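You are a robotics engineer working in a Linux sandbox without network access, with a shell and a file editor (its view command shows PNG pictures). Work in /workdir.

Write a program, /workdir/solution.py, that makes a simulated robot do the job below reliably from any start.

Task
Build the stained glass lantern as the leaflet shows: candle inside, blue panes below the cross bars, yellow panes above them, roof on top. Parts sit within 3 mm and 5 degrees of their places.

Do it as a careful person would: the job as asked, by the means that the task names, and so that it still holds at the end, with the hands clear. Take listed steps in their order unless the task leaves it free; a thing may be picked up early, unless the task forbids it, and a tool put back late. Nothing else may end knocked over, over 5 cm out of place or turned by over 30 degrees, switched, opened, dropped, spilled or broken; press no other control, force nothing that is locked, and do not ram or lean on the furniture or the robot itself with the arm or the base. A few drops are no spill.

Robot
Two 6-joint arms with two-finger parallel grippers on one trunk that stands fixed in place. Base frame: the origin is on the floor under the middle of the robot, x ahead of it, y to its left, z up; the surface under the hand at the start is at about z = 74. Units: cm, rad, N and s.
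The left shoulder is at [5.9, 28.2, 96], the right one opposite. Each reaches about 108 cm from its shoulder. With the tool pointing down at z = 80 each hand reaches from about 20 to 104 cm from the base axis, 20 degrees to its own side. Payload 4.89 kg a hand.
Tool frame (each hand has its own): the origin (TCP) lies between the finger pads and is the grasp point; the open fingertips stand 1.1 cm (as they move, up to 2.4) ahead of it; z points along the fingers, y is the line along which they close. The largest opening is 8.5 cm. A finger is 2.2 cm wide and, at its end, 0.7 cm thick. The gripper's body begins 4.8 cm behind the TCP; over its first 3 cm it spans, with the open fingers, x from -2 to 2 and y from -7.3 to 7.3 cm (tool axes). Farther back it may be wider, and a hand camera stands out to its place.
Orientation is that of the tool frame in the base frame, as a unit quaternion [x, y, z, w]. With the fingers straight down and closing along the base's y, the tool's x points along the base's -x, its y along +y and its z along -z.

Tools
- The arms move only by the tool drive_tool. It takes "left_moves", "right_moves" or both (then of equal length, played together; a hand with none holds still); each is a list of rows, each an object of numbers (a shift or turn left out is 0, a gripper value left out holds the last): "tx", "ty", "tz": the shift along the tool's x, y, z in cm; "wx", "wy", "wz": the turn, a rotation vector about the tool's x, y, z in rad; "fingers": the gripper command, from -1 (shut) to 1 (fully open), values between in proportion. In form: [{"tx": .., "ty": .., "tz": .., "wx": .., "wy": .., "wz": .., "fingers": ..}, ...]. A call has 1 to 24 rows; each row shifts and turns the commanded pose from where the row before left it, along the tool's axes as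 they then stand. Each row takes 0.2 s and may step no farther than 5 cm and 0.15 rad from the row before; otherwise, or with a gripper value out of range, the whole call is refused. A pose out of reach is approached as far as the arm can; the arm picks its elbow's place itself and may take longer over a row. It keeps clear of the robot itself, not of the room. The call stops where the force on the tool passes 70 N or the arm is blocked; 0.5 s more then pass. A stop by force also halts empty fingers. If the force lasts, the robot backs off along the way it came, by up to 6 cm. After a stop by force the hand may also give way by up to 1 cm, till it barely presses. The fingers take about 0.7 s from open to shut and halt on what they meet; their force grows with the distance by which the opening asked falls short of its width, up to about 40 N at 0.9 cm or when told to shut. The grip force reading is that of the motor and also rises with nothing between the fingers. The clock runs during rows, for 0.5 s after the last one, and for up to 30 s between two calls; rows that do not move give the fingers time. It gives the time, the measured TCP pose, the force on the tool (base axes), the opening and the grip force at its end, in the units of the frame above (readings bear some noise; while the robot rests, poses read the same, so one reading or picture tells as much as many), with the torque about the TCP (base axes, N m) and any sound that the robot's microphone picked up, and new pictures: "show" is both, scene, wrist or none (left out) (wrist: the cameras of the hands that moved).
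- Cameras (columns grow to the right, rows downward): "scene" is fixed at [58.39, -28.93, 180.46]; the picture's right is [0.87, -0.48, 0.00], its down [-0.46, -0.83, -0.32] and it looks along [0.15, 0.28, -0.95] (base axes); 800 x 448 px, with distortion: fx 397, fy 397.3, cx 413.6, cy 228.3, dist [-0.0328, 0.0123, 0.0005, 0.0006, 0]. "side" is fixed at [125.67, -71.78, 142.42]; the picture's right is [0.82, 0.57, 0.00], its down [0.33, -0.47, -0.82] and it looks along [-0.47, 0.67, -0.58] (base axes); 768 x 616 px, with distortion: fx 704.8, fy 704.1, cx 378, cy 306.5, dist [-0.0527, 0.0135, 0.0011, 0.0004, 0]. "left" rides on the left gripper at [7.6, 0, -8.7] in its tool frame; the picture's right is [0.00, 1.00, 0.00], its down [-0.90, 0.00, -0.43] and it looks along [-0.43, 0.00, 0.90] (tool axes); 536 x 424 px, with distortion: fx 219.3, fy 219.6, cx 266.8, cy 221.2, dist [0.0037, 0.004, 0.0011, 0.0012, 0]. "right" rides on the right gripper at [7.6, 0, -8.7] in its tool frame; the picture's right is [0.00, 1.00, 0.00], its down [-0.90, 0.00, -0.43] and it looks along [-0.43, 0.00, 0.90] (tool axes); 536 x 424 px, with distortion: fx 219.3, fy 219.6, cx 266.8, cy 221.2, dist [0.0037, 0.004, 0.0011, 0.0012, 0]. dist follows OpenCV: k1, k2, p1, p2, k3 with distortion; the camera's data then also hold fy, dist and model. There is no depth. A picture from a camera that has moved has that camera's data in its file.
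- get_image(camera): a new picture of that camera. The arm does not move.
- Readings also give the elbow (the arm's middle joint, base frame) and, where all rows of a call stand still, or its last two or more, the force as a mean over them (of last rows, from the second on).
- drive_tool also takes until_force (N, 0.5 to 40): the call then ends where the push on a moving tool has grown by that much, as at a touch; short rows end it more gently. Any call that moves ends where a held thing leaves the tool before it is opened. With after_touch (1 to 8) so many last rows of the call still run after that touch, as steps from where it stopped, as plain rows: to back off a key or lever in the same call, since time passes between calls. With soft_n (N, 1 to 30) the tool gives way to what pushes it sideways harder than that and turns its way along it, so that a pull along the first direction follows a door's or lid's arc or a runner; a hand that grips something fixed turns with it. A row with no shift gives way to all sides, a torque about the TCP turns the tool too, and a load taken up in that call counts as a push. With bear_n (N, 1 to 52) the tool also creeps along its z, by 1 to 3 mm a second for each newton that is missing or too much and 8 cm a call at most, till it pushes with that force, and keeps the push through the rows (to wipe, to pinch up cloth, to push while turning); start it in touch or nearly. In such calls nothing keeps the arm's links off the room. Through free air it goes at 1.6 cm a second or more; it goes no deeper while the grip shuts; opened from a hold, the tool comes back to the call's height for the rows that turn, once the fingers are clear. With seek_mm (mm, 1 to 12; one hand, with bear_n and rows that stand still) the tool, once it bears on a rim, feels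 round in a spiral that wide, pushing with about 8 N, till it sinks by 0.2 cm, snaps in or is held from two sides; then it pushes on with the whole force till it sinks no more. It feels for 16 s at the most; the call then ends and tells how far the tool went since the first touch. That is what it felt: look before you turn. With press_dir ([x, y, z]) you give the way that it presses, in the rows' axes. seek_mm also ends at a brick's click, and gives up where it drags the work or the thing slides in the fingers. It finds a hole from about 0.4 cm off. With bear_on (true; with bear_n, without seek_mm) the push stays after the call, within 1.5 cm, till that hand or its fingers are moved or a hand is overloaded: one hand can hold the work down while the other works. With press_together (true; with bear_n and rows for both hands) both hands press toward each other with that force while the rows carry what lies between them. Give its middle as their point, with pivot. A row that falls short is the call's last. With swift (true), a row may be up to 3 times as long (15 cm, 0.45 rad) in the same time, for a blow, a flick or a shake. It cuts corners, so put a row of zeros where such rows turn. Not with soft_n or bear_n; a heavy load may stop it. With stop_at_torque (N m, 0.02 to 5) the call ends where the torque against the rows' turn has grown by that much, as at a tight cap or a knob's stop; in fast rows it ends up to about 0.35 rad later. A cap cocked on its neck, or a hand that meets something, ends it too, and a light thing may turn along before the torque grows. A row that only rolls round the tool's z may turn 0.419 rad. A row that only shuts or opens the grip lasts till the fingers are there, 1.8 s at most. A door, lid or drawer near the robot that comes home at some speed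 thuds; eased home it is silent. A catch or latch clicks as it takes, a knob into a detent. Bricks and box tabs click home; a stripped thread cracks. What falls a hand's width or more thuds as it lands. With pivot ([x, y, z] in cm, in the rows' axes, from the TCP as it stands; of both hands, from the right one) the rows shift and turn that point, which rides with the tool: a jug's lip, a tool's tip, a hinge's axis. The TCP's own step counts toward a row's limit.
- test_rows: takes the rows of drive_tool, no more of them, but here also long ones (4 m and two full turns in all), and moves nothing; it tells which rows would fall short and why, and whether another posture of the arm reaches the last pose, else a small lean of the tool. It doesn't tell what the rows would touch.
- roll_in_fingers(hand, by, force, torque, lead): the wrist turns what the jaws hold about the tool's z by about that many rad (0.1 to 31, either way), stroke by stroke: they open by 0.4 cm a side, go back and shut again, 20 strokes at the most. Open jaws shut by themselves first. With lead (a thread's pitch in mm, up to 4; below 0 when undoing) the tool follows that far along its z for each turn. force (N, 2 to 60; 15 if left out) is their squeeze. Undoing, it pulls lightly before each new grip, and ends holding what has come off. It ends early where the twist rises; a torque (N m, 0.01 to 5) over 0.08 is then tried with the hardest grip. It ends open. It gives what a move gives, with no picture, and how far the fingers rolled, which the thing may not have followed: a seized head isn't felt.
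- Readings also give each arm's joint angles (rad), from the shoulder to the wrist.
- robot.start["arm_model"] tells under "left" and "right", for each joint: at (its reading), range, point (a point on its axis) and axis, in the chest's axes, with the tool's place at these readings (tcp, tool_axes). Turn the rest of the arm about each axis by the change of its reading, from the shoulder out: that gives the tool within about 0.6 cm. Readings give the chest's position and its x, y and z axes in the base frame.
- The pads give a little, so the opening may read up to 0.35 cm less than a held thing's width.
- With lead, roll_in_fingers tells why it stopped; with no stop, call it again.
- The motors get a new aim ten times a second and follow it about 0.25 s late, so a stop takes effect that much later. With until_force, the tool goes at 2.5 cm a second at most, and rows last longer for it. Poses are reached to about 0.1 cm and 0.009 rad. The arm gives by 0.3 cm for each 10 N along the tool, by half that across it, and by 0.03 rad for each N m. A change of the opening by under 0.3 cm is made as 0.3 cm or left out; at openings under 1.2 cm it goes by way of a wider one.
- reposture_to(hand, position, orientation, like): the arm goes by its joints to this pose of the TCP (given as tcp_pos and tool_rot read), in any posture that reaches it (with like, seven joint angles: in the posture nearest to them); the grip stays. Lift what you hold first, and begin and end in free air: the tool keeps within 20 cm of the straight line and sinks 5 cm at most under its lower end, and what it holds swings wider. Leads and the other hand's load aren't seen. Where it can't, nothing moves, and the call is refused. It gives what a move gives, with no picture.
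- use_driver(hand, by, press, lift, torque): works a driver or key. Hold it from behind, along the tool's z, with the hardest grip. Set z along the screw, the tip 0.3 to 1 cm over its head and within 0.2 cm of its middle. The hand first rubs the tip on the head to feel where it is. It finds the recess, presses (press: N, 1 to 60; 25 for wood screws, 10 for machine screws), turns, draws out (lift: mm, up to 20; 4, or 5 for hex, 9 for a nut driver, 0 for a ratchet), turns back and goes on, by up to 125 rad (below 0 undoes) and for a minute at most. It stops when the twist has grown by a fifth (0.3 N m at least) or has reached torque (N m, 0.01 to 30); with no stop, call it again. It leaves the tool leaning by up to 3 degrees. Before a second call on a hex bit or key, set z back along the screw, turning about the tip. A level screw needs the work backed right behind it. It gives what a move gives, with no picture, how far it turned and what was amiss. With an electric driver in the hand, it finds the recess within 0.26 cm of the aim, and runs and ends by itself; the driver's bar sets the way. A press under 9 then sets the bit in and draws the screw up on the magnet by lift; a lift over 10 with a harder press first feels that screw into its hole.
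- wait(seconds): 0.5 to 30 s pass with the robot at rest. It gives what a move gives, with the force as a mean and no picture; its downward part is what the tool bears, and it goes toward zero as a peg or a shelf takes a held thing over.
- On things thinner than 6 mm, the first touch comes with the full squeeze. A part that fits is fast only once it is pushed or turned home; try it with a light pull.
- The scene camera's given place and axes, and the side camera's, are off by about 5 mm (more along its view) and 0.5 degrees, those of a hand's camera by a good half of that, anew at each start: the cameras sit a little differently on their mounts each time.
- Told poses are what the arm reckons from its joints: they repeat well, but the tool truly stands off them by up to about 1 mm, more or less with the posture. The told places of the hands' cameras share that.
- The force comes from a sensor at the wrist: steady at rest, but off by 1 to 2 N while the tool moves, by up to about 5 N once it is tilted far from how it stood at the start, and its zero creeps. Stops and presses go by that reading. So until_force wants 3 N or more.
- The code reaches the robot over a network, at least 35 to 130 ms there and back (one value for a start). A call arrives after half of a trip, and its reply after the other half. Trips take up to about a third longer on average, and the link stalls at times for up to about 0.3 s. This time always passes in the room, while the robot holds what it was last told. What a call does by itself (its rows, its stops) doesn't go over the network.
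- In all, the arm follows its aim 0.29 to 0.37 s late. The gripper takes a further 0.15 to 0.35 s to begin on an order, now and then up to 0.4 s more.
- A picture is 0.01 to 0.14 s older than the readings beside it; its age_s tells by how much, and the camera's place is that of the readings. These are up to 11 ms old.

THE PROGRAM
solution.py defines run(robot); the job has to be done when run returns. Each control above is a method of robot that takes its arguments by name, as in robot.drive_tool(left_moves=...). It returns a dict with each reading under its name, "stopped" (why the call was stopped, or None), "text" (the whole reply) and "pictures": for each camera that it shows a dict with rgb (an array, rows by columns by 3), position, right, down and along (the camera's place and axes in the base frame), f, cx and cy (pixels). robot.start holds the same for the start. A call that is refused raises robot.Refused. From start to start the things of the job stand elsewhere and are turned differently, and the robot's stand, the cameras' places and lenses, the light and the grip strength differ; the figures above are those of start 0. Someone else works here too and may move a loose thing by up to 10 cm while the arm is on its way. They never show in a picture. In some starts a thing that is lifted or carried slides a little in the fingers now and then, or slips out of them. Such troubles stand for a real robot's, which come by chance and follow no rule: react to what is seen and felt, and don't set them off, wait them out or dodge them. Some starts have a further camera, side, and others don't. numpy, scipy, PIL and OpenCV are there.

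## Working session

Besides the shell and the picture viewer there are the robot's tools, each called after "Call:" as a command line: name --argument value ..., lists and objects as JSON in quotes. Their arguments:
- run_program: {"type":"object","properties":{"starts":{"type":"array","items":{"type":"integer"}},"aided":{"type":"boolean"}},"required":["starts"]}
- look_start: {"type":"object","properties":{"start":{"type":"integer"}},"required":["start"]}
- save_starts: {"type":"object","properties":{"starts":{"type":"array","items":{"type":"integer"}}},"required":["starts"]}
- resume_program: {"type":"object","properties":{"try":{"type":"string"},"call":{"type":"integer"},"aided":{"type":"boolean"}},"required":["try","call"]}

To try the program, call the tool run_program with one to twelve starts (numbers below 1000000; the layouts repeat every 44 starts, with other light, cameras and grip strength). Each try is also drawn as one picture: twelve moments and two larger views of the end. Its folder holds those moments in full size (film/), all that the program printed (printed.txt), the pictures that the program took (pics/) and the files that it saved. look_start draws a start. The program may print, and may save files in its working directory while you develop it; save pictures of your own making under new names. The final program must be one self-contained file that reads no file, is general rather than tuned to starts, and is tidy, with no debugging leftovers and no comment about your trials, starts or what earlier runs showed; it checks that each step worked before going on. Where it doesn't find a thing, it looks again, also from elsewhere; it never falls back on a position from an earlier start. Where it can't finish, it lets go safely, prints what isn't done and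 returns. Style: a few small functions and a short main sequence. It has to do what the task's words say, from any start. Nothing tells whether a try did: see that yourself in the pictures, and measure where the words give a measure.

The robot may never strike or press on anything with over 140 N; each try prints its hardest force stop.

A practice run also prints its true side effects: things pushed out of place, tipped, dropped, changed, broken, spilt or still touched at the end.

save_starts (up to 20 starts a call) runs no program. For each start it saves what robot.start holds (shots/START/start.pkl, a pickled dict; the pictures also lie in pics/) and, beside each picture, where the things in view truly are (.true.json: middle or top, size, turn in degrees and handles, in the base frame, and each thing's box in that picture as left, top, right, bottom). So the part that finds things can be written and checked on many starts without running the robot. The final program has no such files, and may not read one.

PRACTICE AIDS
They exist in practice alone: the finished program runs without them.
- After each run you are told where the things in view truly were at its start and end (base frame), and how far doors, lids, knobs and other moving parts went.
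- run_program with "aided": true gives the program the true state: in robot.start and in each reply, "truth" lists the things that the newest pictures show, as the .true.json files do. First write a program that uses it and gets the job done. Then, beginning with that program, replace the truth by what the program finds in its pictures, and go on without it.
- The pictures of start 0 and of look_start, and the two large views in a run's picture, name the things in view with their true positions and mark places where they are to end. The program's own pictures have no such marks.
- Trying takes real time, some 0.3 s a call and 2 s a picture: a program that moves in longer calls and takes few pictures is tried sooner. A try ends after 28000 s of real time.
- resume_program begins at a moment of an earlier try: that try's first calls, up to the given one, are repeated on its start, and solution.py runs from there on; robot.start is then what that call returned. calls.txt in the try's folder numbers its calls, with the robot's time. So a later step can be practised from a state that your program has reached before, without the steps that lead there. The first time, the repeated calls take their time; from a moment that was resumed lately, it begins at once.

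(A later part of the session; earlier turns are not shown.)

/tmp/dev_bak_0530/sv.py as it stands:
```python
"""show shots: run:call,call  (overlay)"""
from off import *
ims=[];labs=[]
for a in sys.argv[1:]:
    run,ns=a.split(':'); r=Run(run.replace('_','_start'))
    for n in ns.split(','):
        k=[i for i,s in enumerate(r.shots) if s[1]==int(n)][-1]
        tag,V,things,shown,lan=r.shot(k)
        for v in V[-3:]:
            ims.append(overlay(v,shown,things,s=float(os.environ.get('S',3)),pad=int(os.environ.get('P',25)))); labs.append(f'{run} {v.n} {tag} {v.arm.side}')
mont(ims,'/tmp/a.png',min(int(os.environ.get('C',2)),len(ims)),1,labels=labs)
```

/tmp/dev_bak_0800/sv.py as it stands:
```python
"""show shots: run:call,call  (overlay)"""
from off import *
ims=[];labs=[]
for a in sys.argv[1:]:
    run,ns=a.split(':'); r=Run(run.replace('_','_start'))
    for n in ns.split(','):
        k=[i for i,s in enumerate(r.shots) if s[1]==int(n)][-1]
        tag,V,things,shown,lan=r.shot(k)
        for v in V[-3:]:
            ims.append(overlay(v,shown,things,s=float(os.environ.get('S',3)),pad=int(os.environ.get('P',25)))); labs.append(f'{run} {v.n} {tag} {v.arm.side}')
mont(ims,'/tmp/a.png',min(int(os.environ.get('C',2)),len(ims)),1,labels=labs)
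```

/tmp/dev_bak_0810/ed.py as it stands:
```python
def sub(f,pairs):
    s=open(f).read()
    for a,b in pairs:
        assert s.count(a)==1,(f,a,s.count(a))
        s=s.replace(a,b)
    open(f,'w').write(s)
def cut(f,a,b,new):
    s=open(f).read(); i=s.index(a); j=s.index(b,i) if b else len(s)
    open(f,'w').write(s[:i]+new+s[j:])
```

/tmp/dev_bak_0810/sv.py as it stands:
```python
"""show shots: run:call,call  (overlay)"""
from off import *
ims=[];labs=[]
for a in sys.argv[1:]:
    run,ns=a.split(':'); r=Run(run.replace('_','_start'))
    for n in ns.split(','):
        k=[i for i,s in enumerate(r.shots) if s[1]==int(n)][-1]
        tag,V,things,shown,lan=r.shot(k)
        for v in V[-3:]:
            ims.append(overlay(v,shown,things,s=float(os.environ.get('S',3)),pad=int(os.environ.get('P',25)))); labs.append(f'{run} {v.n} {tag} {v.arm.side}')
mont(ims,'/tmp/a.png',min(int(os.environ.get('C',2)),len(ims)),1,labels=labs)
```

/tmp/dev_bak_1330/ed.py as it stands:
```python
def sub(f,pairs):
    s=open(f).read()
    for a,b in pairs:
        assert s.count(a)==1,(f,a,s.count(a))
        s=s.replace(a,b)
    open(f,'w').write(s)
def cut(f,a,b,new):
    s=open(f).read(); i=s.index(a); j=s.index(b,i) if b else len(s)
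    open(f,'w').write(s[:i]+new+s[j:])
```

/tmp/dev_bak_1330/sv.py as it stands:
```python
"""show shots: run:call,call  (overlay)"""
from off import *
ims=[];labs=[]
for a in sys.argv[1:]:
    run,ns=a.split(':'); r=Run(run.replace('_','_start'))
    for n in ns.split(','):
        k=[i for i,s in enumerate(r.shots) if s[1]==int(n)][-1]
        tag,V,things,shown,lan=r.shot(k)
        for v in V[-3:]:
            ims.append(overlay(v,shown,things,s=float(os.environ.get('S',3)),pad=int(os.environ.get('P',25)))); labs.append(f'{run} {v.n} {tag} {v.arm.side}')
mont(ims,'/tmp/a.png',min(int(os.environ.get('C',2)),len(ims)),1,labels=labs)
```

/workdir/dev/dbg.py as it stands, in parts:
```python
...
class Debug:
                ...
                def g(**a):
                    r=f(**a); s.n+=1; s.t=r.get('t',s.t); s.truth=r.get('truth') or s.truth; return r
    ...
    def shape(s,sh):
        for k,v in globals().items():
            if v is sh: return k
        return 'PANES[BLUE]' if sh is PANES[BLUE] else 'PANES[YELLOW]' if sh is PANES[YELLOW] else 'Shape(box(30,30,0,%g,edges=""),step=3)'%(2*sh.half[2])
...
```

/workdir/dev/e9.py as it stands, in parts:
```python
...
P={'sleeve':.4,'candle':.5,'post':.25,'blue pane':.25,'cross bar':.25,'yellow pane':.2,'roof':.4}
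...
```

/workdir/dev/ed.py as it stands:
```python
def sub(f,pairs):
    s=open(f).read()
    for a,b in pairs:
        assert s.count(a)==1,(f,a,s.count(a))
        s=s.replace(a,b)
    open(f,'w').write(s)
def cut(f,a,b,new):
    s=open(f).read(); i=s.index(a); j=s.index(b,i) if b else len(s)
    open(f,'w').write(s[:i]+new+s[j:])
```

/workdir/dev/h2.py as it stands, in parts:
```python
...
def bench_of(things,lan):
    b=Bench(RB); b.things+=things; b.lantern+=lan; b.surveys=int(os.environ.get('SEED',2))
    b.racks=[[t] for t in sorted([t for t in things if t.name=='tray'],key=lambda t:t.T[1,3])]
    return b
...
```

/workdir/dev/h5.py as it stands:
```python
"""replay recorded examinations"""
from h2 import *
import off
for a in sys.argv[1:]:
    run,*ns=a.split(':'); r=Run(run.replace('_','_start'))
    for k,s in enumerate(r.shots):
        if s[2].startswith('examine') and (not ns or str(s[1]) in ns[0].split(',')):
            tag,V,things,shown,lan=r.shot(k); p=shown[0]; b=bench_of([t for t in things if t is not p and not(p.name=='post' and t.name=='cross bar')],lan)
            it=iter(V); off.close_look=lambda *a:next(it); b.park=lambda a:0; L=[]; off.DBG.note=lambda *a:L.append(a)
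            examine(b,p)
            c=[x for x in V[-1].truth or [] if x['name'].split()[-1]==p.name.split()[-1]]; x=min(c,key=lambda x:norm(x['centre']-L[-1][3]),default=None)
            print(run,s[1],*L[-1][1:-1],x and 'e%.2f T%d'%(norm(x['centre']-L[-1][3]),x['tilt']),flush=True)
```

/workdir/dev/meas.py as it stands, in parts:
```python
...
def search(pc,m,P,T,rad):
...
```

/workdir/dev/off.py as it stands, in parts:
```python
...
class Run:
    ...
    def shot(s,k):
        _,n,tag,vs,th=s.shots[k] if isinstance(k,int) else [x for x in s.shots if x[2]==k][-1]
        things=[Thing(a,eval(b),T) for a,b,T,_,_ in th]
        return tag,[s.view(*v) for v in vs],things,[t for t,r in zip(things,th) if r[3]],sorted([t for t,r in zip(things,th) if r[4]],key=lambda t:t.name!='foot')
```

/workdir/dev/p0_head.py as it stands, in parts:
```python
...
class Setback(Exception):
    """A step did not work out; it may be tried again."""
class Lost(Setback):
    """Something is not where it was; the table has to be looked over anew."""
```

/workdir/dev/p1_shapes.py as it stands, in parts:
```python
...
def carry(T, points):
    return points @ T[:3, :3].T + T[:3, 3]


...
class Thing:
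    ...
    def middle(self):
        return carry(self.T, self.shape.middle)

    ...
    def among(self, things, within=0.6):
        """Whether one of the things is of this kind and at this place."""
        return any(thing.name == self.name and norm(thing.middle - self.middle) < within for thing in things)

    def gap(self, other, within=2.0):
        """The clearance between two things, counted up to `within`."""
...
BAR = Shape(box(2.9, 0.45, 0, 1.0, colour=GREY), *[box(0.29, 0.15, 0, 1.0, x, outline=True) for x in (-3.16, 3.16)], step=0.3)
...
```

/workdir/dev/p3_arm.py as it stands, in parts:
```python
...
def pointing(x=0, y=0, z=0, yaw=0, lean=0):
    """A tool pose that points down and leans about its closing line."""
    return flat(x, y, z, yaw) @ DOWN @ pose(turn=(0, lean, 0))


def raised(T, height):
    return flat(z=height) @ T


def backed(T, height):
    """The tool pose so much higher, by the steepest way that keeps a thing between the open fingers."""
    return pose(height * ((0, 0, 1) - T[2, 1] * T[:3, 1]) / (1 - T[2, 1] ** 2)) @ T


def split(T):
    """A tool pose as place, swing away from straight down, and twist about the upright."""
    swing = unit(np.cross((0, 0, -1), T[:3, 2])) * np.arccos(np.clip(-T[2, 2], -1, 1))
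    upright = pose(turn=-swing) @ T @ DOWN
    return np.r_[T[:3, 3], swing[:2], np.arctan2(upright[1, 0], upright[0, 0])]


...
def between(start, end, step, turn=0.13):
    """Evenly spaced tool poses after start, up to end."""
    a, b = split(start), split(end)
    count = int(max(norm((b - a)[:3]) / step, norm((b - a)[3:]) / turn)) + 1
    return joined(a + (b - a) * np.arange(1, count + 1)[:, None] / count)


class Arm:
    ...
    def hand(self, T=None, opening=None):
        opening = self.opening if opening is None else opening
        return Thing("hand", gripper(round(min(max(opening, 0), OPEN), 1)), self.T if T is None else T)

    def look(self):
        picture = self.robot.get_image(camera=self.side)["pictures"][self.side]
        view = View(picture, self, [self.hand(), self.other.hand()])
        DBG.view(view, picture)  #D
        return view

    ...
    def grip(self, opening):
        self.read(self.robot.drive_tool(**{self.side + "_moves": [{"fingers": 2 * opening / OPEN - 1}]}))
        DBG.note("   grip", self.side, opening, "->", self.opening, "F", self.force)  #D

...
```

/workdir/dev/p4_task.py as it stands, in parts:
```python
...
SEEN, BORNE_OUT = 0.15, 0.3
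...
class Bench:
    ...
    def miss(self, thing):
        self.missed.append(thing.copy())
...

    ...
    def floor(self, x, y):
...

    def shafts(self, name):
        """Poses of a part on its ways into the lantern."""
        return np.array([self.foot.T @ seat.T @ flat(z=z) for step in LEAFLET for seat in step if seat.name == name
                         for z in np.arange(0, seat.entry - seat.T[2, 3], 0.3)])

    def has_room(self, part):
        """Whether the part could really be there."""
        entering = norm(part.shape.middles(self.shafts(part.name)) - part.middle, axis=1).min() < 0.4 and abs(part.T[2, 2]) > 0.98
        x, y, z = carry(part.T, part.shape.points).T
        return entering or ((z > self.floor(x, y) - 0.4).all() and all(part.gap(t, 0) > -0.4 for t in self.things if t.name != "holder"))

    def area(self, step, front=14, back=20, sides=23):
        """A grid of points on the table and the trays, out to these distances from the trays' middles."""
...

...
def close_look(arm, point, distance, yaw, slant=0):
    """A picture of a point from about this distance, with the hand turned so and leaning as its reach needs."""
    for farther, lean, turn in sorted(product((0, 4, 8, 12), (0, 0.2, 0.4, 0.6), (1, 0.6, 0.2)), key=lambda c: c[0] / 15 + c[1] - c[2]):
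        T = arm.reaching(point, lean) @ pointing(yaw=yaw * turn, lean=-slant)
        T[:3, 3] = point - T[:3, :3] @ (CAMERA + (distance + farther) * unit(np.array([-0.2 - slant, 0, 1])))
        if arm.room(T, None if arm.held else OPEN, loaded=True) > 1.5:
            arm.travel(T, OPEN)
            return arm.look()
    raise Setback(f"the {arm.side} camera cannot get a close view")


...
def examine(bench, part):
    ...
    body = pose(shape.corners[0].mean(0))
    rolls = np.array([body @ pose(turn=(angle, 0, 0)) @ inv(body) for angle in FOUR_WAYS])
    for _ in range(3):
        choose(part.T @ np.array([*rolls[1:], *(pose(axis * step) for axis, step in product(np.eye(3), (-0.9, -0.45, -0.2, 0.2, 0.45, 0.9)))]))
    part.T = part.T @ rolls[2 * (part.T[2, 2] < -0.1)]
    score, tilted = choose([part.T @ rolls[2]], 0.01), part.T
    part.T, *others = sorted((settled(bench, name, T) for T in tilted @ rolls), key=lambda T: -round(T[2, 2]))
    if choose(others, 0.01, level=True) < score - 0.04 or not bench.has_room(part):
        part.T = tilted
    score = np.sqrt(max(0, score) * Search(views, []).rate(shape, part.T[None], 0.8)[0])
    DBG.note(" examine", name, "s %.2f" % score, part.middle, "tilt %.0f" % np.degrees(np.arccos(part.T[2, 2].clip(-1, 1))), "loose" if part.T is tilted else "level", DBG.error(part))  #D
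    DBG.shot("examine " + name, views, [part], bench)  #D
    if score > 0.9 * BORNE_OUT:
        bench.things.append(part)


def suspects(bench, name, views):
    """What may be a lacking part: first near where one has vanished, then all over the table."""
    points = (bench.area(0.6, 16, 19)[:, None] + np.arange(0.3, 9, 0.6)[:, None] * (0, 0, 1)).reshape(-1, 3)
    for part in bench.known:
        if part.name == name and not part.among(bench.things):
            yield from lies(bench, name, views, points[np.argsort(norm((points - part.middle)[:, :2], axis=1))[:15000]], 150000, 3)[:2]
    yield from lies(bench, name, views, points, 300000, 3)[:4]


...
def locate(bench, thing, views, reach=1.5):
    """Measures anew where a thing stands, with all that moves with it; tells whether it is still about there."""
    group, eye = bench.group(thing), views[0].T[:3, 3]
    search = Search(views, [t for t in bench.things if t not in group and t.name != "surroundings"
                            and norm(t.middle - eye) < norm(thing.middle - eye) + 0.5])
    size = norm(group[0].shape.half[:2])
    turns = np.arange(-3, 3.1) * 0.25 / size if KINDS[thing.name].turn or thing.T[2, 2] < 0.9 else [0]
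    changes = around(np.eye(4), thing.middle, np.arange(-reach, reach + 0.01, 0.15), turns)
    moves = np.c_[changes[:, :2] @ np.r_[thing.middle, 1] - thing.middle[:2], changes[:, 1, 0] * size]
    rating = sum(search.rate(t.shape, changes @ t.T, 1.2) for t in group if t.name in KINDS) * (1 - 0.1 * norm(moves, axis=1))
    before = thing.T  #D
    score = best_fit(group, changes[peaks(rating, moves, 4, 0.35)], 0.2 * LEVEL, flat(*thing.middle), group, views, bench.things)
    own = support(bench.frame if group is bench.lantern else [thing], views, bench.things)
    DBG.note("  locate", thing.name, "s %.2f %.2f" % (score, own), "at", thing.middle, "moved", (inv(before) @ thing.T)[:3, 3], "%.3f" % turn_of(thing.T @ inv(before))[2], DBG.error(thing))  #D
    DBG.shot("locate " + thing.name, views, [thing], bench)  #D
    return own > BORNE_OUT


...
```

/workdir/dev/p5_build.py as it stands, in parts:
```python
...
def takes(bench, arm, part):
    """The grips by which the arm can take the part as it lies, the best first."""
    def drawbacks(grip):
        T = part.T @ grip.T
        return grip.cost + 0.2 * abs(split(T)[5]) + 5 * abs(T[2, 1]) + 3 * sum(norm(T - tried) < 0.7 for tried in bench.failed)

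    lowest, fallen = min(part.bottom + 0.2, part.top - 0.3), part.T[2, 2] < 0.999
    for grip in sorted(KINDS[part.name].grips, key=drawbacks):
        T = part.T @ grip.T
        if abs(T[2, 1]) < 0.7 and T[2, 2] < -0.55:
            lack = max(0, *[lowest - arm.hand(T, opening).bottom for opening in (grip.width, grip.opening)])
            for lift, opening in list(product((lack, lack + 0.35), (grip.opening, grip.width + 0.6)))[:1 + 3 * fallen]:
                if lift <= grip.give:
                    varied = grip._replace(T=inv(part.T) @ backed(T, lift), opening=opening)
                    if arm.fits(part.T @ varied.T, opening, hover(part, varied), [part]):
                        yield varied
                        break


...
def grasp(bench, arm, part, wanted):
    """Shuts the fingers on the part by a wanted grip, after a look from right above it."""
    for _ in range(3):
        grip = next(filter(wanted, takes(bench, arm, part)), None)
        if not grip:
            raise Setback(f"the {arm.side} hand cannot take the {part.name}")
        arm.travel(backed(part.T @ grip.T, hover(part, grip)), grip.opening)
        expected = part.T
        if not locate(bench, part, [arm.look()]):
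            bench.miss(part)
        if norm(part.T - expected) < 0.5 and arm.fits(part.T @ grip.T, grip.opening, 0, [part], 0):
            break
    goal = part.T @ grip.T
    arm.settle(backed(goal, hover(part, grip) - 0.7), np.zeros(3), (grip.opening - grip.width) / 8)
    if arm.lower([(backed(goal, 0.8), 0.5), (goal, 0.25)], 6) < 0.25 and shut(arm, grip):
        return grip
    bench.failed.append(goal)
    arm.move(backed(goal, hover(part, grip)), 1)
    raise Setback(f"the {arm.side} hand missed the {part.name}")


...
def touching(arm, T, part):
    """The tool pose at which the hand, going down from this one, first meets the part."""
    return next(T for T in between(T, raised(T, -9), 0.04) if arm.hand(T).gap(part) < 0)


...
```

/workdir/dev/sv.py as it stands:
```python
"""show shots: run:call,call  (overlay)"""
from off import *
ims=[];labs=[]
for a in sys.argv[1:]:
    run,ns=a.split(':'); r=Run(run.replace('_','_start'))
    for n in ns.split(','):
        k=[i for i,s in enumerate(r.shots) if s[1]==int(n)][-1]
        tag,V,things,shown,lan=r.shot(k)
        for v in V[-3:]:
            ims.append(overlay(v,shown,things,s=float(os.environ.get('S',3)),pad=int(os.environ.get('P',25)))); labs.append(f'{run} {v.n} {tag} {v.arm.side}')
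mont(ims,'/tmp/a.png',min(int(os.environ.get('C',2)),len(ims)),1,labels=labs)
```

View /tmp/a.png

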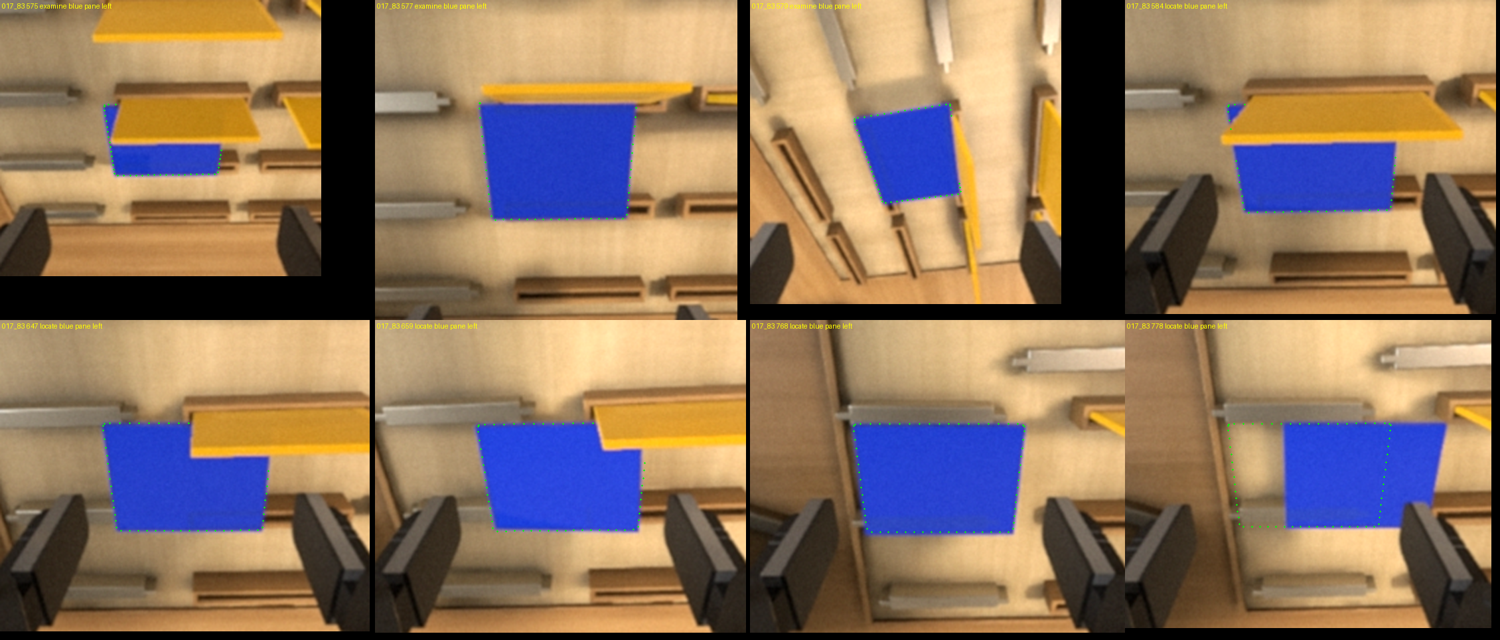

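```bash
cd /workdir; for s in 77 78 82; do echo == $s; grep "DROP\|SETBACK\|examine\|restage\|nudge" runs/017_start$s/out.txt | grep -v "slipped out" | cut -c1-150 | sed 's/ c[0-9]* / /; s/install install//; s/  */ /g'| head -42; done
```

```text
== 77
80 163s DROP candle right [ 83.64 -27.9 84.36]
123 246s examine candle s 0.47 [ 76.39 -29.8 75.68] tilt 90 level [ERR [-0.007 0.098 -0.022]]
123 246s restage candle [ 76.39 -29.8 75.68] by right to [83.36 -9.39 74.6 ] [0.]
188 384s DROP post right [ 75.97 -60.12 87.62]
233 462s examine post s 0.43 [ 75.97 -60.17 82.1 ] tilt 0 level [ERR [-0.03 0.132 -0. ]]
391 812s DROP blue pane right [84.15 -3.85 85.71]
434 898s examine blue pane s 0.77 [85.74 -3.84 75.95] tilt 69 loose [ERR [ 0.044 -0.041 0.052]]
589 1226s DROP cross bar right [ 83.4 -13.56 94.16]
633 1309s examine cross bar s 0.36 [87.76 -8.51 75.05] tilt 90 level [ERR [-0.042 0.088 0.05 ]]
633 1309s restage cross bar [ 84.32 -14. 75.1 ] by right to [ 81.85 -12.43 74.6 ] [0.]
729 1514s DROP yellow pane right [ 79.55 -16.46 96. ]
801 1663s SETBACK the right hand missed the yellow pane @ fetch pick pick grasp
809 1678s DROP yellow pane right [ 86.01 -22.06 94.52]
852 1759s examine yellow pane s 0.69 [78.48 -9.1 75.56] tilt 72 loose 
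864 1784s examine yellow pane s 0.72 [ 79.96 -17.85 74.89] tilt 90 loose [ERR [-0.038 0.048 -0.108]]
943 1946s SETBACK the left hand missed the yellow pane @ fetch pass_on pick pick grasp
946 1951s SETBACK the yellow pane is not where it was @ fetch pass_on pick pick grasp miss
988 2028s examine yellow pane s 0.64 [76.03 -5.3 75.47] tilt 73 loose 
997 2053s SETBACK the right hand missed the yellow pane @ fetch pass_on pick pick grasp
1000 2062s SETBACK the yellow pane is not where it was @ fetch pass_on pick pick grasp miss
1041 2139s examine yellow pane s 0.75 [77.48 -8.05 74.63] tilt 91 loose 
== 78
126 243s DROP post right [ 81.06 -15.62 92.64]
172 338s examine post s 0.39 [ 84.47 -21.29 77.88] tilt 90 loose [ERR [-0.027 0.007 -0.02 ]]
239 469s DROP post right [ 76.34 -35.59 88.8 ]
283 554s examine post s 0.47 [ 72.84 -33.89 75.3 ] tilt 90 level [ERR [-0.063 0.008 0.001]]
317 630s DROP post left [ 73.01 -33.88 81.62]
364 721s examine post s 0.45 [ 71.9 -36.17 75.3 ] tilt 90 level [ERR [-0.1 -1.17 0. ]]
610 1232s DROP cross bar right [ 77.23 -10.83 93.44]
655 1318s examine cross bar s 0.18 [72.52 17.27 78.09] tilt 39 loose 
666 1353s examine cross bar s 0.28 [76.13 -7.16 75.2 ] tilt 13 loose [ERR [-0.067 0.037 -0.002]]
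700 1430s DROP cross bar right [84.09 -5.01 83.85]
748 1515s examine cross bar s 0.37 [84.58 -3.3 75.04] tilt 2 loose [ERR [-0.02 -0.002 -0.064]]
758 1538s examine cross bar s 0.17 [72.46 17.03 78.33] tilt 41 loose 
769 1571s examine cross bar s 0.32 [76.12 -7.16 75.17] tilt 13 loose [ERR [-0.078 0.037 -0.027]]
793 1631s restage cross bar [76.12 -7.16 75.17] by right to [80.3 -2.84 74.6 ] [0.]
== 82
52 108s SETBACK the sleeve is not where it was @ fetch pick pick grasp miss
92 181s examine sleeve s 0.52 [ 70.82 -26.4 76. ] tilt 0 level [ERR [ 0.024 -0.103 -0. ]]
168 335s DROP post right [ 78.04 -19.62 87.99]
213 424s examine post s 0.54 [ 73.55 -20.86 75.57] tilt 90 loose [ERR [-0.048 0.037 -0.028]]
247 506s DROP post right [ 73.03 -20.23 90.85]
293 596s examine post s 0.52 [ 73.57 -20.91 75.58] tilt 90 loose [ERR [-0.033 -0.014 -0.016]]
302 640s examine post s 0.26 [84.36 18.28 74.94] tilt 90 loose 
310 659s examine post s 0.21 [67.69 16.87 75.3 ] tilt 90 level 
318 682s examine post s 0.22 [67.7 15.29 75.97] tilt 82 loose 
326 705s examine post s 0.24 [67.74 13.73 76.19] tilt 83 loose 
366 797s SETBACK no post is to be seen @ fetch
408 898s examine post s 0.49 [ 72.84 -34.12 75.46] tilt 89 loose [ERR [ 0.041 -0.025 -0.042]]
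674 1478s SETBACK the cross bar is not where it was @ fetch pick pick grasp miss
718 1558s examine cross bar s 0.37 [79.58 3.05 75.1 ] tilt 0 level [ERR [-0.021 -0.053 -0. ]]
726 1580s DROP cross bar right [80.51 0.24 85.75]
772 1670s examine cross bar s 0.37 [79.63 2.73 75.1 ] tilt 0 level [ERR [-0.066 -0.075 -0. ]]
806 1740s DROP cross bar right [84.84 3.03 78.34]
851 1827s examine cross bar s 0.41 [84.78 3.02 75.1 ] tilt 0 level [ERR [-0.018 -0.078 -0. ]]
877 1888s restage cross bar [77.31 10.03 75.1 ] by right to [78.43 0.88 74.6 ] [0.]
924 1976s DROP yellow pane right [69.21 12.5 82.07]
967 2054s examine yellow pane s 0.64 [69.21 12.5 77.3 ] tilt 0 level 
```

```bash
cd /workdir; for n in "cross bar" post "blue pane" "yellow pane" sleeve candle roof; do echo -n "$n: "; cat runs/01[3-7]_start*/out.txt | grep -B0 "  locate $n" | python -c "
import sys,re,numpy as np
v=np.array([[float(x) for x in re.search(r' s (\S+) (\S+) at',l).groups()] for l in sys.stdin if 'ERR' in l or 'roof' in l]); print(len(v),np.percentile(v[:,1],[0,1,3,10,50]).round(2))"; done; grep -h -B1 "is not where" runs/01[3-7]_start*/out.txt | grep locate | cut -c1-170; cd dev;  S=5 P=25 C=3 python sv.py 017_82:674,52 016_69:655,700
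```

```text
cross bar: 297 [0.24 0.28 0.3  0.33 0.41]
post: 71 [0.52 0.53 0.53 0.54 0.59]
blue pane: 52 [0.22 0.29 0.35 0.44 0.64]
yellow pane: 31 [0.25 0.26 0.3  0.38 0.62]
sleeve: 44 [0.38 0.38 0.39 0.43 0.54]
candle: 47 [0.33 0.34 0.38 0.42 0.55]
roof: 147 [0.29 0.31 0.35 0.46 0.55]
36 87s c110   locate foot s 0.08 0.12 at [83.6  -7.51 75.6 ] moved [ 0.99 -1.98 -0.  ] 0.006 
172 384s c110   locate cross bar s 0.29 0.29 at [79.59  8.03 75.1 ] moved [ 0.011  0.032 -0.   ] 0.003 [ERR [-0.014 -0.072  0.   ]]
430 986s c185   locate cross bar s 0.14 0.18 at [ 76.77 -11.29  74.5 ] moved [-0.61 -1.27 -0.  ] 0.131 
48 112s c44   locate foot s 0.07 0.07 at [ 89.76 -14.82  75.6 ] moved [0.009 0.028 0.   ] -0.004 
424 872s c204   locate blue pane s 0.48 0.27 at [78.86 15.86 77.3 ] moved [0.003 0.064 0.   ] -0.003 
472 981s c242   locate blue pane s 0.47 0.22 at [78.84 15.83 77.3 ] moved [-0.036  0.051  0.   ] 0.000 
519 1081s c278   locate blue pane s 0.48 0.23 at [78.81 15.85 77.3 ] moved [-0.012  0.057  0.   ] 0.003 
566 1179s c315   locate blue pane s 0.48 0.22 at [78.83 15.84 77.3 ] moved [-0.022  0.046  0.   ] 0.001 
613 1282s c353   locate blue pane s 0.49 0.23 at [78.86 15.84 77.3 ] moved [-0.039  0.033  0.   ] -0.001 
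669 1407s c398   locate blue pane s 0.50 0.19 at [78.84 15.85 77.3 ] moved [-0.004  0.034  0.   ] 0.004 
726 1538s c446   locate blue pane s 0.47 0.20 at [78.84 15.84 77.3 ] moved [-0.021  0.019  0.   ] 0.001 
773 1640s c483   locate blue pane s 0.48 0.25 at [78.84 15.84 77.3 ] moved [-0.031  0.043  0.   ] -0.001 
411 882s c106   locate cross bar s 0.15 0.19 at [74.29 -7.17 74.5 ] moved [ 0.147  0.595 -0.   ] -0.097 
329 696s c94   locate cross bar s 0.03 0.03 at [ 74.39 -12.08  75.1 ] moved [-0.088 -0.072  0.   ] 0.001 
491 1027s c268   locate post s 0.29 0.29 at [ 79.52 -38.72  76.36] moved [ 0.005 -0.01  -0.021] 0.011 
655 1298s c252   locate cross bar s 0.26 0.26 at [ 70.8  -12.08  75.1 ] moved [-0.012 -0.031 -0.   ] 0.001 
700 1388s c280   locate cross bar s 0.29 0.29 at [ 70.78 -12.07  75.1 ] moved [ 0.012 -0.037 -0.   ] 0.005 
439 848s c156   locate blue pane s 0.44 0.22 at [84.76 21.57 77.3 ] moved [-0.074  0.043  0.   ] 0.004 [ERR [-0.238 -0.134 -0.   ]]
761 1477s c248   locate yellow pane s 0.53 0.25 at [74.4  12.58 77.3 ] moved [-0.026  0.005 -0.   ] -0.001 [ERR [-0.199  0.184 -0.   ]]
908 1779s c335   locate yellow pane s 0.45 0.30 at [70.09 21.64 77.3 ] moved [ 0.001  0.062 -0.   ] 0.010 [ERR [-0.209 -0.058  0.   ]]
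924 1851s c369   locate foot s 0.28 0.30 at [ 82.53 -15.81  75.6 ] moved [-0.01  -0.021 -0.   ] -0.001 [ERR [ 0.129 -0.008 -0.   ]]
946 1951s c315   locate yellow pane s 0.22 0.26 at [77.71 -7.43 75.56] moved [-1.88  0.19  0.51] -0.066 
1000 2062s c342   locate yellow pane s 0.11 0.15 at [75.26 -6.53 75.47] moved [-0.59  0.41 -1.3 ] 0.085 
52 108s c34   locate sleeve s 0.08 0.08 at [ 71.5  -23.46  76.  ] moved [-0.028  0.007  0.   ] 0.000 
674 1478s c327   locate cross bar s 0.26 0.30 at [79.65  2.45 75.1 ] moved [-0.59  -0.064 -0.   ] -0.002 [ERR [ 0.053 -0.652  0.   ]]
```

View /tmp/a.png

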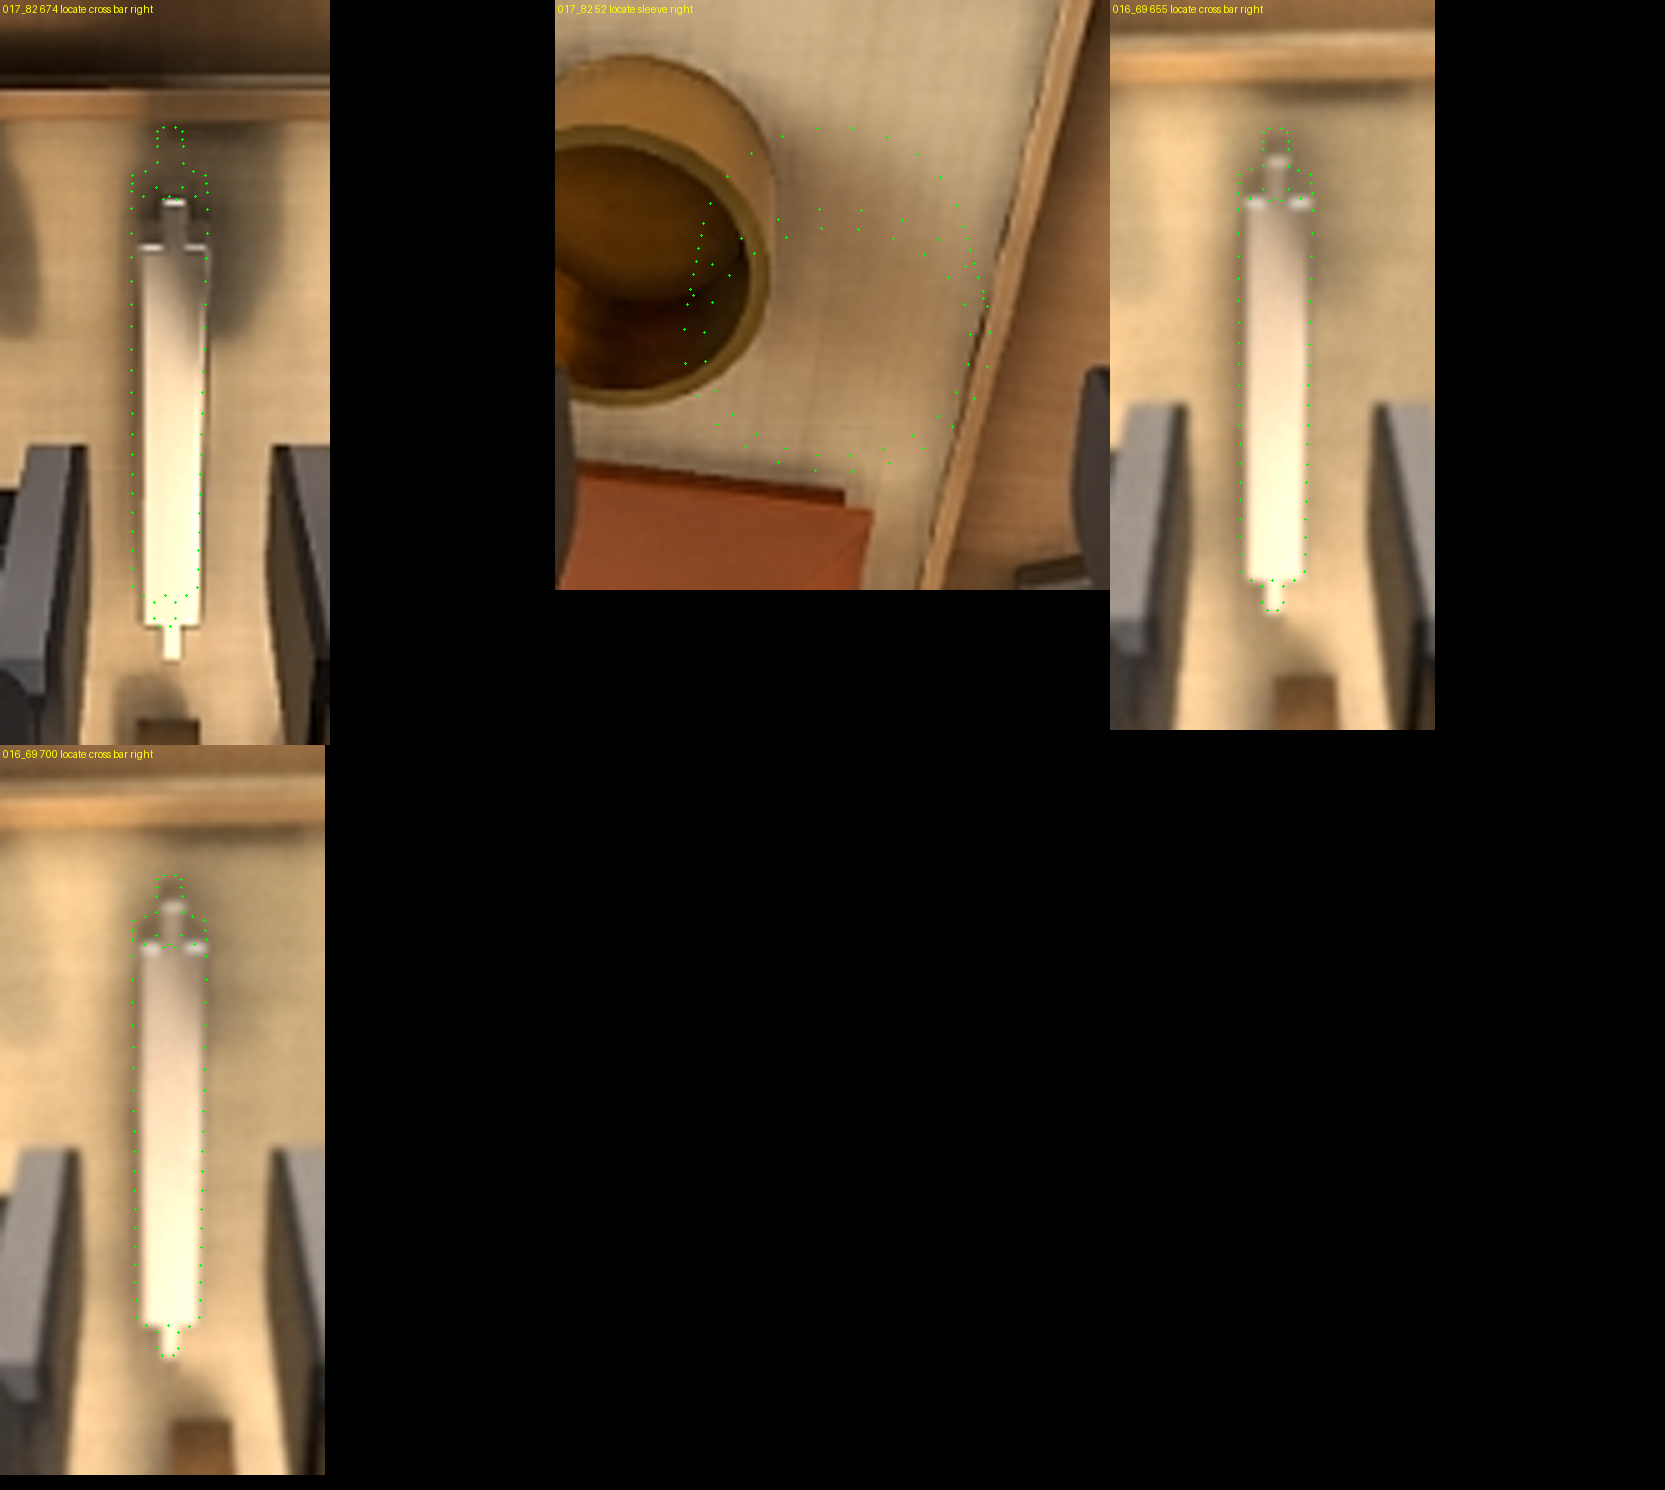

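```bash
cd /workdir/dev; cat > /tmp/e1.py <<'E'
from ed import *
sub('p5_build.py',[
("""    lowest, fallen = min(part.bottom + 0.2, part.top - 0.3), part.T[2, 2] < 0.999
""","""    floor = bench.floor(*part.middle[:2])
    lowest, fallen = min(floor + 0.2, part.top - 0.4), part.T[2, 2] < 0.999 or part.bottom > floor + 0.1
"""),
("""            for lift, opening in list(product((lack, lack + 0.35), (grip.opening, grip.width + 0.6)))[:1 + 3 * fallen]:
                if lift <= grip.give:
""","""            for lift, opening in list(product(lack + np.arange(0, 1.2, 0.25), (grip.opening, grip.width + 0.6)))[:1 + 9 * fallen]:
                if lift <= grip.give and (not fallen or arm.hand(backed(T, lift + 0.3), grip.width - 0.2).gap(part) < 0):
"""),
("""        if not locate(bench, part, [arm.look()]):
            bench.miss(part)
""","""        if not locate(bench, part, [arm.look()]) and not part.among(bench.missed, 0.3):
            bench.miss(part)
"""),
("""    raise Setback(f"the {arm.side} hand missed the {part.name}")""","""    raise Lost(f"the {arm.side} hand missed the {part.name}")"""),
])
sub('p4_task.py',[("product((0, 4, 8, 12), (0, 0.2","product((0, 4, 8, 12, 17), (0, 0.2"),
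("bench.area(0.6, 16, 19)[:, None]","bench.area(0.6)[:, None]"),
("    return own > BORNE_OUT\n","    return own > BORNE_OUT * (0.75 if thing.shape is BAR else 1)\n")])
E
PYTHONPATH=. python /tmp/e1.py; cat > t6.py <<'E'
from h2 import *
for a in sys.argv[1:]:
    run,ns=a.split(':'); r=Run(run.replace('_','_start'))
    for n in ns.split(','):
        k=[i for i,s in enumerate(r.shots) if s[1]==int(n)][-1]; tag,V,things,shown,lan=r.shot(k); p=shown[0]; b=bench_of(things,lan)
        b.left.T=pointing(55,25,100); b.right.T=pointing(55,-45,100); t0=time.time()
        print(a,n,p.name,p.middle,'top %.2f bottom %.2f'%(p.top,p.bottom),*[(arm.side,['%.1f/%.1f@%.2f'%(g.width,g.opening,arm.hand(p.T@g.T,g.width).bottom) for g in takes(b,arm,p)][:4]) for arm in (b.left,b.right)],'%.1fs'%(time.time()-t0))
E
python t6.py 017_83:579,630,707 017_77:852,864,988,1041,434,633,123 017_76:656,234,340 017_78:666,172 016_73:335; sed -n '/^795 /,/^801 /p;/^938 /,/^943 /p;/^990 /,/^997 /p' ../runs/017_start77/out.txt | grep -v best_fit | cut -c1-170
```

```text
017_83:579,630,707 579 blue pane [77.378  1.908 76.188] top 76.41 bottom 75.97 ('left', ['5.4/6.6@75.85', '5.4/6.6@75.85', '6.9/7.8@75.21', '6.9/7.8@75.47']) ('right', ['5.4/6.6@75.85', '5.4/6.6@75.85', '6.9/7.8@75.21', '6.9/7.8@75.47']) 0.7s
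017_83:579,630,707 630 blue pane [77.491 -0.848 76.194] top 76.46 bottom 75.93 ('left', ['6.9/7.8@75.20', '6.9/7.8@75.93', '6.9/7.8@75.47', '5.4/6.6@75.71']) ('right', ['6.9/7.8@75.20', '6.9/7.8@75.93', '6.9/7.8@75.47', '5.4/6.6@75.71']) 0.4s
017_83:579,630,707 707 blue pane [77.654 -6.756 75.652] top 75.91 bottom 75.40 ('left', ['5.4/6.6@74.80', '5.4/6.6@74.80', '6.9/7.8@74.80', '6.9/7.8@75.30']) ('right', ['5.4/6.6@74.80', '5.4/6.6@74.80', '6.9/7.8@74.80', '6.9/7.8@75.30']) 0.3s
017_77:852,864,988,1041,434,633,123 852 yellow pane [78.476 -9.096 75.562] top 76.56 bottom 74.56 ('left', ['6.9/7.8@75.05', '6.9/7.8@74.80', '6.9/7.8@74.80', '6.9/7.8@75.05']) ('right', ['6.9/7.8@75.05', '6.9/7.8@74.80', '6.9/7.8@74.80', '6.9/7.8@75.05']) 0.3s
017_77:852,864,988,1041,434,633,123 864 yellow pane [ 79.962 -17.852  74.892] top 75.06 bottom 74.72 ('left', ['6.9/7.8@74.20', '6.9/7.8@74.20', '6.9/7.8@74.20', '6.9/7.8@74.20']) ('right', ['6.9/7.8@74.20', '6.9/7.8@74.20', '6.9/7.8@74.20', '6.9/7.8@74.20']) 0.4s
017_77:852,864,988,1041,434,633,123 988 yellow pane [76.032 -5.298 75.468] top 76.47 bottom 74.47 ('left', ['6.9/7.5@75.05', '6.9/7.5@75.05', '6.9/7.8@75.30', '6.9/7.8@75.30']) ('right', ['6.9/7.5@75.05', '6.9/7.5@75.05', '6.9/7.8@75.30', '6.9/7.8@75.30']) 0.2s
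017_77:852,864,988,1041,434,633,123 1041 yellow pane [77.483 -8.054 74.633] top 74.86 bottom 74.41 ('left', ['6.9/7.8@74.46', '6.9/7.8@74.46', '6.9/7.8@74.46', '6.9/7.8@74.46']) ('right', ['6.9/7.8@74.46', '6.9/7.8@74.46', '6.9/7.8@74.46', '6.9/7.8@74.46']) 0.2s
017_77:852,864,988,1041,434,633,123 434 blue pane [85.744 -3.841 75.952] top 77.31 bottom 74.59 ('left', []) ('right', []) 0.0s
017_77:852,864,988,1041,434,633,123 633 cross bar [87.758 -8.512 75.05 ] top 75.50 bottom 74.60 ('left', []) ('right', ['1.0/2.0@74.80', '1.0/2.0@74.80', '1.0/2.0@74.80', '1.0/2.0@74.80']) 0.3s
017_77:852,864,988,1041,434,633,123 123 candle [ 76.393 -29.802  75.678] top 77.36 bottom 74.00 ('left', ['3.4/4.8@74.20', '3.4/4.8@74.20']) ('right', ['3.4/4.8@74.20', '3.4/4.8@74.20', '3.4/4.0@74.50']) 0.1s
017_76:656,234,340 656 blue pane [81.195 15.5   75.687] top 76.84 bottom 74.53 ('left', ['6.9/7.8@75.30', '6.9/7.8@74.80', '6.9/7.8@75.60']) ('right', []) 0.1s
017_76:656,234,340 234 post [ 71.609 -40.816  77.088] top 79.70 bottom 74.48 ('left', ['1.4/2.7@74.80', '1.4/2.7@74.80']) ('right', ['1.4/2.7@76.17', '1.4/2.7@76.17', '1.4/2.7@75.40', '1.4/2.7@75.40']) 0.9s
017_76:656,234,340 340 post [ 68.531 -40.881  75.301] top 76.00 bottom 74.60 ('left', []) ('right', ['1.4/2.7@75.05', '1.4/2.7@75.05', '1.4/2.7@75.05', '1.4/2.7@75.05']) 0.3s
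017_78:666,172 666 cross bar [76.133 -7.163 75.198] top 76.43 bottom 73.97 ('left', ['0.9/2.1@75.11', '0.9/2.1@75.11', '0.9/1.5@75.11', '0.9/1.5@75.11']) ('right', ['0.9/2.1@75.11', '0.9/2.1@75.11', '0.9/1.5@75.11', '0.9/1.5@75.11']) 3.2s
017_78:666,172 172 post [ 84.473 -21.293  77.88 ] top 78.68 bottom 77.08 ('left', []) ('right', ['1.4/2.7@77.34', '1.4/2.7@77.34', '1.4/2.7@76.84', '1.4/2.7@77.30']) 0.8s
016_73:335 335 blue pane [101.021 -16.463  74.024] top 74.22 bottom 73.83 ('left', []) ('right', []) 0.0s
990 2038s c340    grip right 6.6000000000000005 -> 6.64 F [0.5 0.9 0.2]
992 2042s c341   locate yellow pane s 0.74 0.74 at [76.05 -5.35 75.47] moved [-0.056  0.008 -0.022] 0.004 
993 2044s c341    settle miss [-0.049 -0.058 -0.019] 0
994 2046s c341    drive r [75.5  -5.82 77.64] miss [-0.075 -0.032  0.044] F [0.2 0.3 0.7] w 6.64 
995 2048s c341    grip right 0 -> 0.0 F [-0.5 -0.8  6.4]
996 2051s c341    grip right 6.6000000000000005 -> 6.59 F [0.5 0.2 0.4]
997 2053s c341 SETBACK the right hand missed the yellow pane @ install install fetch pass_on pick pick grasp
```

```bash
cd /workdir/dev; cat > /tmp/e1.py <<'E'
from ed import *
sub('p4_task.py',[("""        part.T = tilted
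    score =""","""        part.T = raised(tilted, np.clip(bench.sunk(part.shape, tilted), 0, 0.25))
    score ="""),
("""    def shafts(self, name):""","""    def sunk(self, shape, T):
        \"\"\"How deep a shape at this pose would reach into the ground.\"\"\"
        x, y, z = carry(T, shape.points).T
        return (self.floor(x, y) - z).max()

    def shafts(self, name):"""),
("""        x, y, z = carry(part.T, part.shape.points).T
        return entering or ((z > self.floor(x, y) - 0.4).all() and all(""","""        return entering or (self.sunk(part.shape, part.T) < 0.4 and all("""),
('''"loose" if part.T is tilted else "level", ''','')])
E
PYTHONPATH=. python /tmp/e1.py; python h5.py 016_73:335 017_77:1041,864; (for n in blue_pane post; do timeout 280 python mock3.py $n "range(20)" | awk '/ ok /{n++;next}{print}END{print n" ok"}'; done > /tmp/o1 2>&1 &  for n in cross_bar candle sleeve; do timeout 190 python mock3.py $n "range(20)" | awk '/ ok /{n++;next}{print}END{print n" ok"}'; done 2>&1 | cut -c1-200; wait); cut -c1-200 /tmp/o1
```

```text
016_73 335 blue pane s 0.76 [101.021 -16.463  74.193] tilt 91 e22.25 T0
017_77 864 yellow pane s 0.72 [ 79.962 -17.852  74.892] tilt 90 e0.12 T91
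017_77 1041 yellow pane s 0.73 [77.483 -8.054 74.827] tilt 91 e16.54 T0
8 8 cross bar [-8. 14.] t0 SETBACK no hand can bring a cross bar @bring_near cpu 13
16 16 cross bar [ 4. -6.] t90 SETBACK no hand can bring a cross bar @bring_near cpu 23
18 ok
7 7 candle [10.  0.] t90 SETBACK no hand can bring a candle @bring_near nudg:r nudg:r nudg:r cpu 18
15 15 candle [ 13. -26.] t90 SETBACK no hand can bring a candle @bring_near cpu 7
17 17 candle [  1. -30.] t90 SETBACK no hand can bring a candle @bring_near cpu 3
17 ok
20 ok
2 2 blue pane [11.  2.] t90 SETBACK no hand can bring a blue pane @bring_near cpu 9
7 7 blue pane [14.  7.] t90 SETBACK no hand can bring a blue pane @bring_near cpu 6
9 9 blue pane [-6. 16.] t90 SETBACK no hand can bring a blue pane @bring_near cpu 2
17 ok
2 2 post [ -5. -30.] t90 SETBACK the right hand finds no free way @pass_on hand_over travel route inst:r cpu 8
19 ok
```

```bash
cd /workdir/dev; python - <<'E'
from ed import *
sub('p5_build.py',[("""    return next(T for T in between(T, raised(T, -9), 0.04) if arm.hand(T).gap(part) < 0)
""","""    way = between(T, raised(T, -9), 0.04)
    return next((T for T in way if arm.hand(T).gap(part) < 0), way[-1])
""")])
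E
cat > st.py <<'E'
import re,glob,sys,collections,numpy as np
A=collections.defaultdict(list); P=collections.defaultdict(list)
for f in sorted(x for p in sys.argv[1:] for x in glob.glob(f'/workdir/runs/{p}_start*/out.txt')):
    cur=[]
    for l in open(f):
        m=re.search(r'  lowered (.*) left (\S+) of (\S+) \[(.*?)\] (\d+)',l)
        if m: cur.append((float(m[2]),m[4],int(m[5])))
        m=re.search(r'  pressed (.*) left (\S+) (\d+)',l)
        if m:
            P[m[1]].append(float(m[2]))
            if cur:
                n=sum(c[2]==4 for c in cur); A[m[1]].append((n,cur[-1][2],cur[-1][0]))
                if n>2: print(f.split('/')[-2],l.split()[0],m[1],[c[:2] for c in cur if c[2]==4])
            cur=[]
for k,v in A.items():
    v=np.array(v); print(k,len(v),'tries',np.bincount(v[:,0].astype(int))[1:],'force>4:',(v[:,1]>4).sum(),'left',np.percentile(v[:,2],[0,50,100]),'pressed',np.percentile(P[k],[0,5,50,95,100]).round(2))
E
python st.py 014 016 017
```

```text
016_start68 128 sleeve [(0.62, '0 0'), (0.64, '0.2 0'), (0.21, '-0.2 0')]
017_start83 173 post [(1.76, '0 0'), (1.72, '0.2 0'), (1.75, '-0.2 0'), (2.7, '0 0'), (2.71, '0 0.2'), (2.73, '0 -0.2'), (3.04, '0.45 0'), (3.07, '-0.45 0'), (1.3, '0 0'), (1.29, '0.2 0.2')]
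sleeve 20 tries [19  0  1] force>4: 1 left [-0.03   0.005  0.17 ] pressed [0.   0.01 0.04 0.09 0.1 ]
candle 17 tries [17] force>4: 0 left [-0.06  0.01  0.06] pressed [-0.03 -0.03  0.04  0.09  0.1 ]
post 67 tries [66  0  0  0  0  0  0  0  0  1] force>4: 9 left [-0.19  0.03  1.29] pressed [-0.1  -0.07  0.    0.04  0.06]
blue pane 59 tries [59] force>4: 6 left [-0.05  0.02  0.76] pressed [-0.09 -0.06 -0.01  0.04  0.06]
cross bar 52 tries [52] force>4: 0 left [-0.08   0.015  0.14 ] pressed [-0.08 -0.08 -0.02  0.04  0.06]
yellow pane 45 tries [45] force>4: 2 left [-0.09  0.01  0.32] pressed [-0.08 -0.07 -0.02  0.02  0.04]
roof 11 tries [11] force>4: 0 left [0.   0.08 0.14] pressed [-0.04 -0.04  0.03  0.07  0.07]
```

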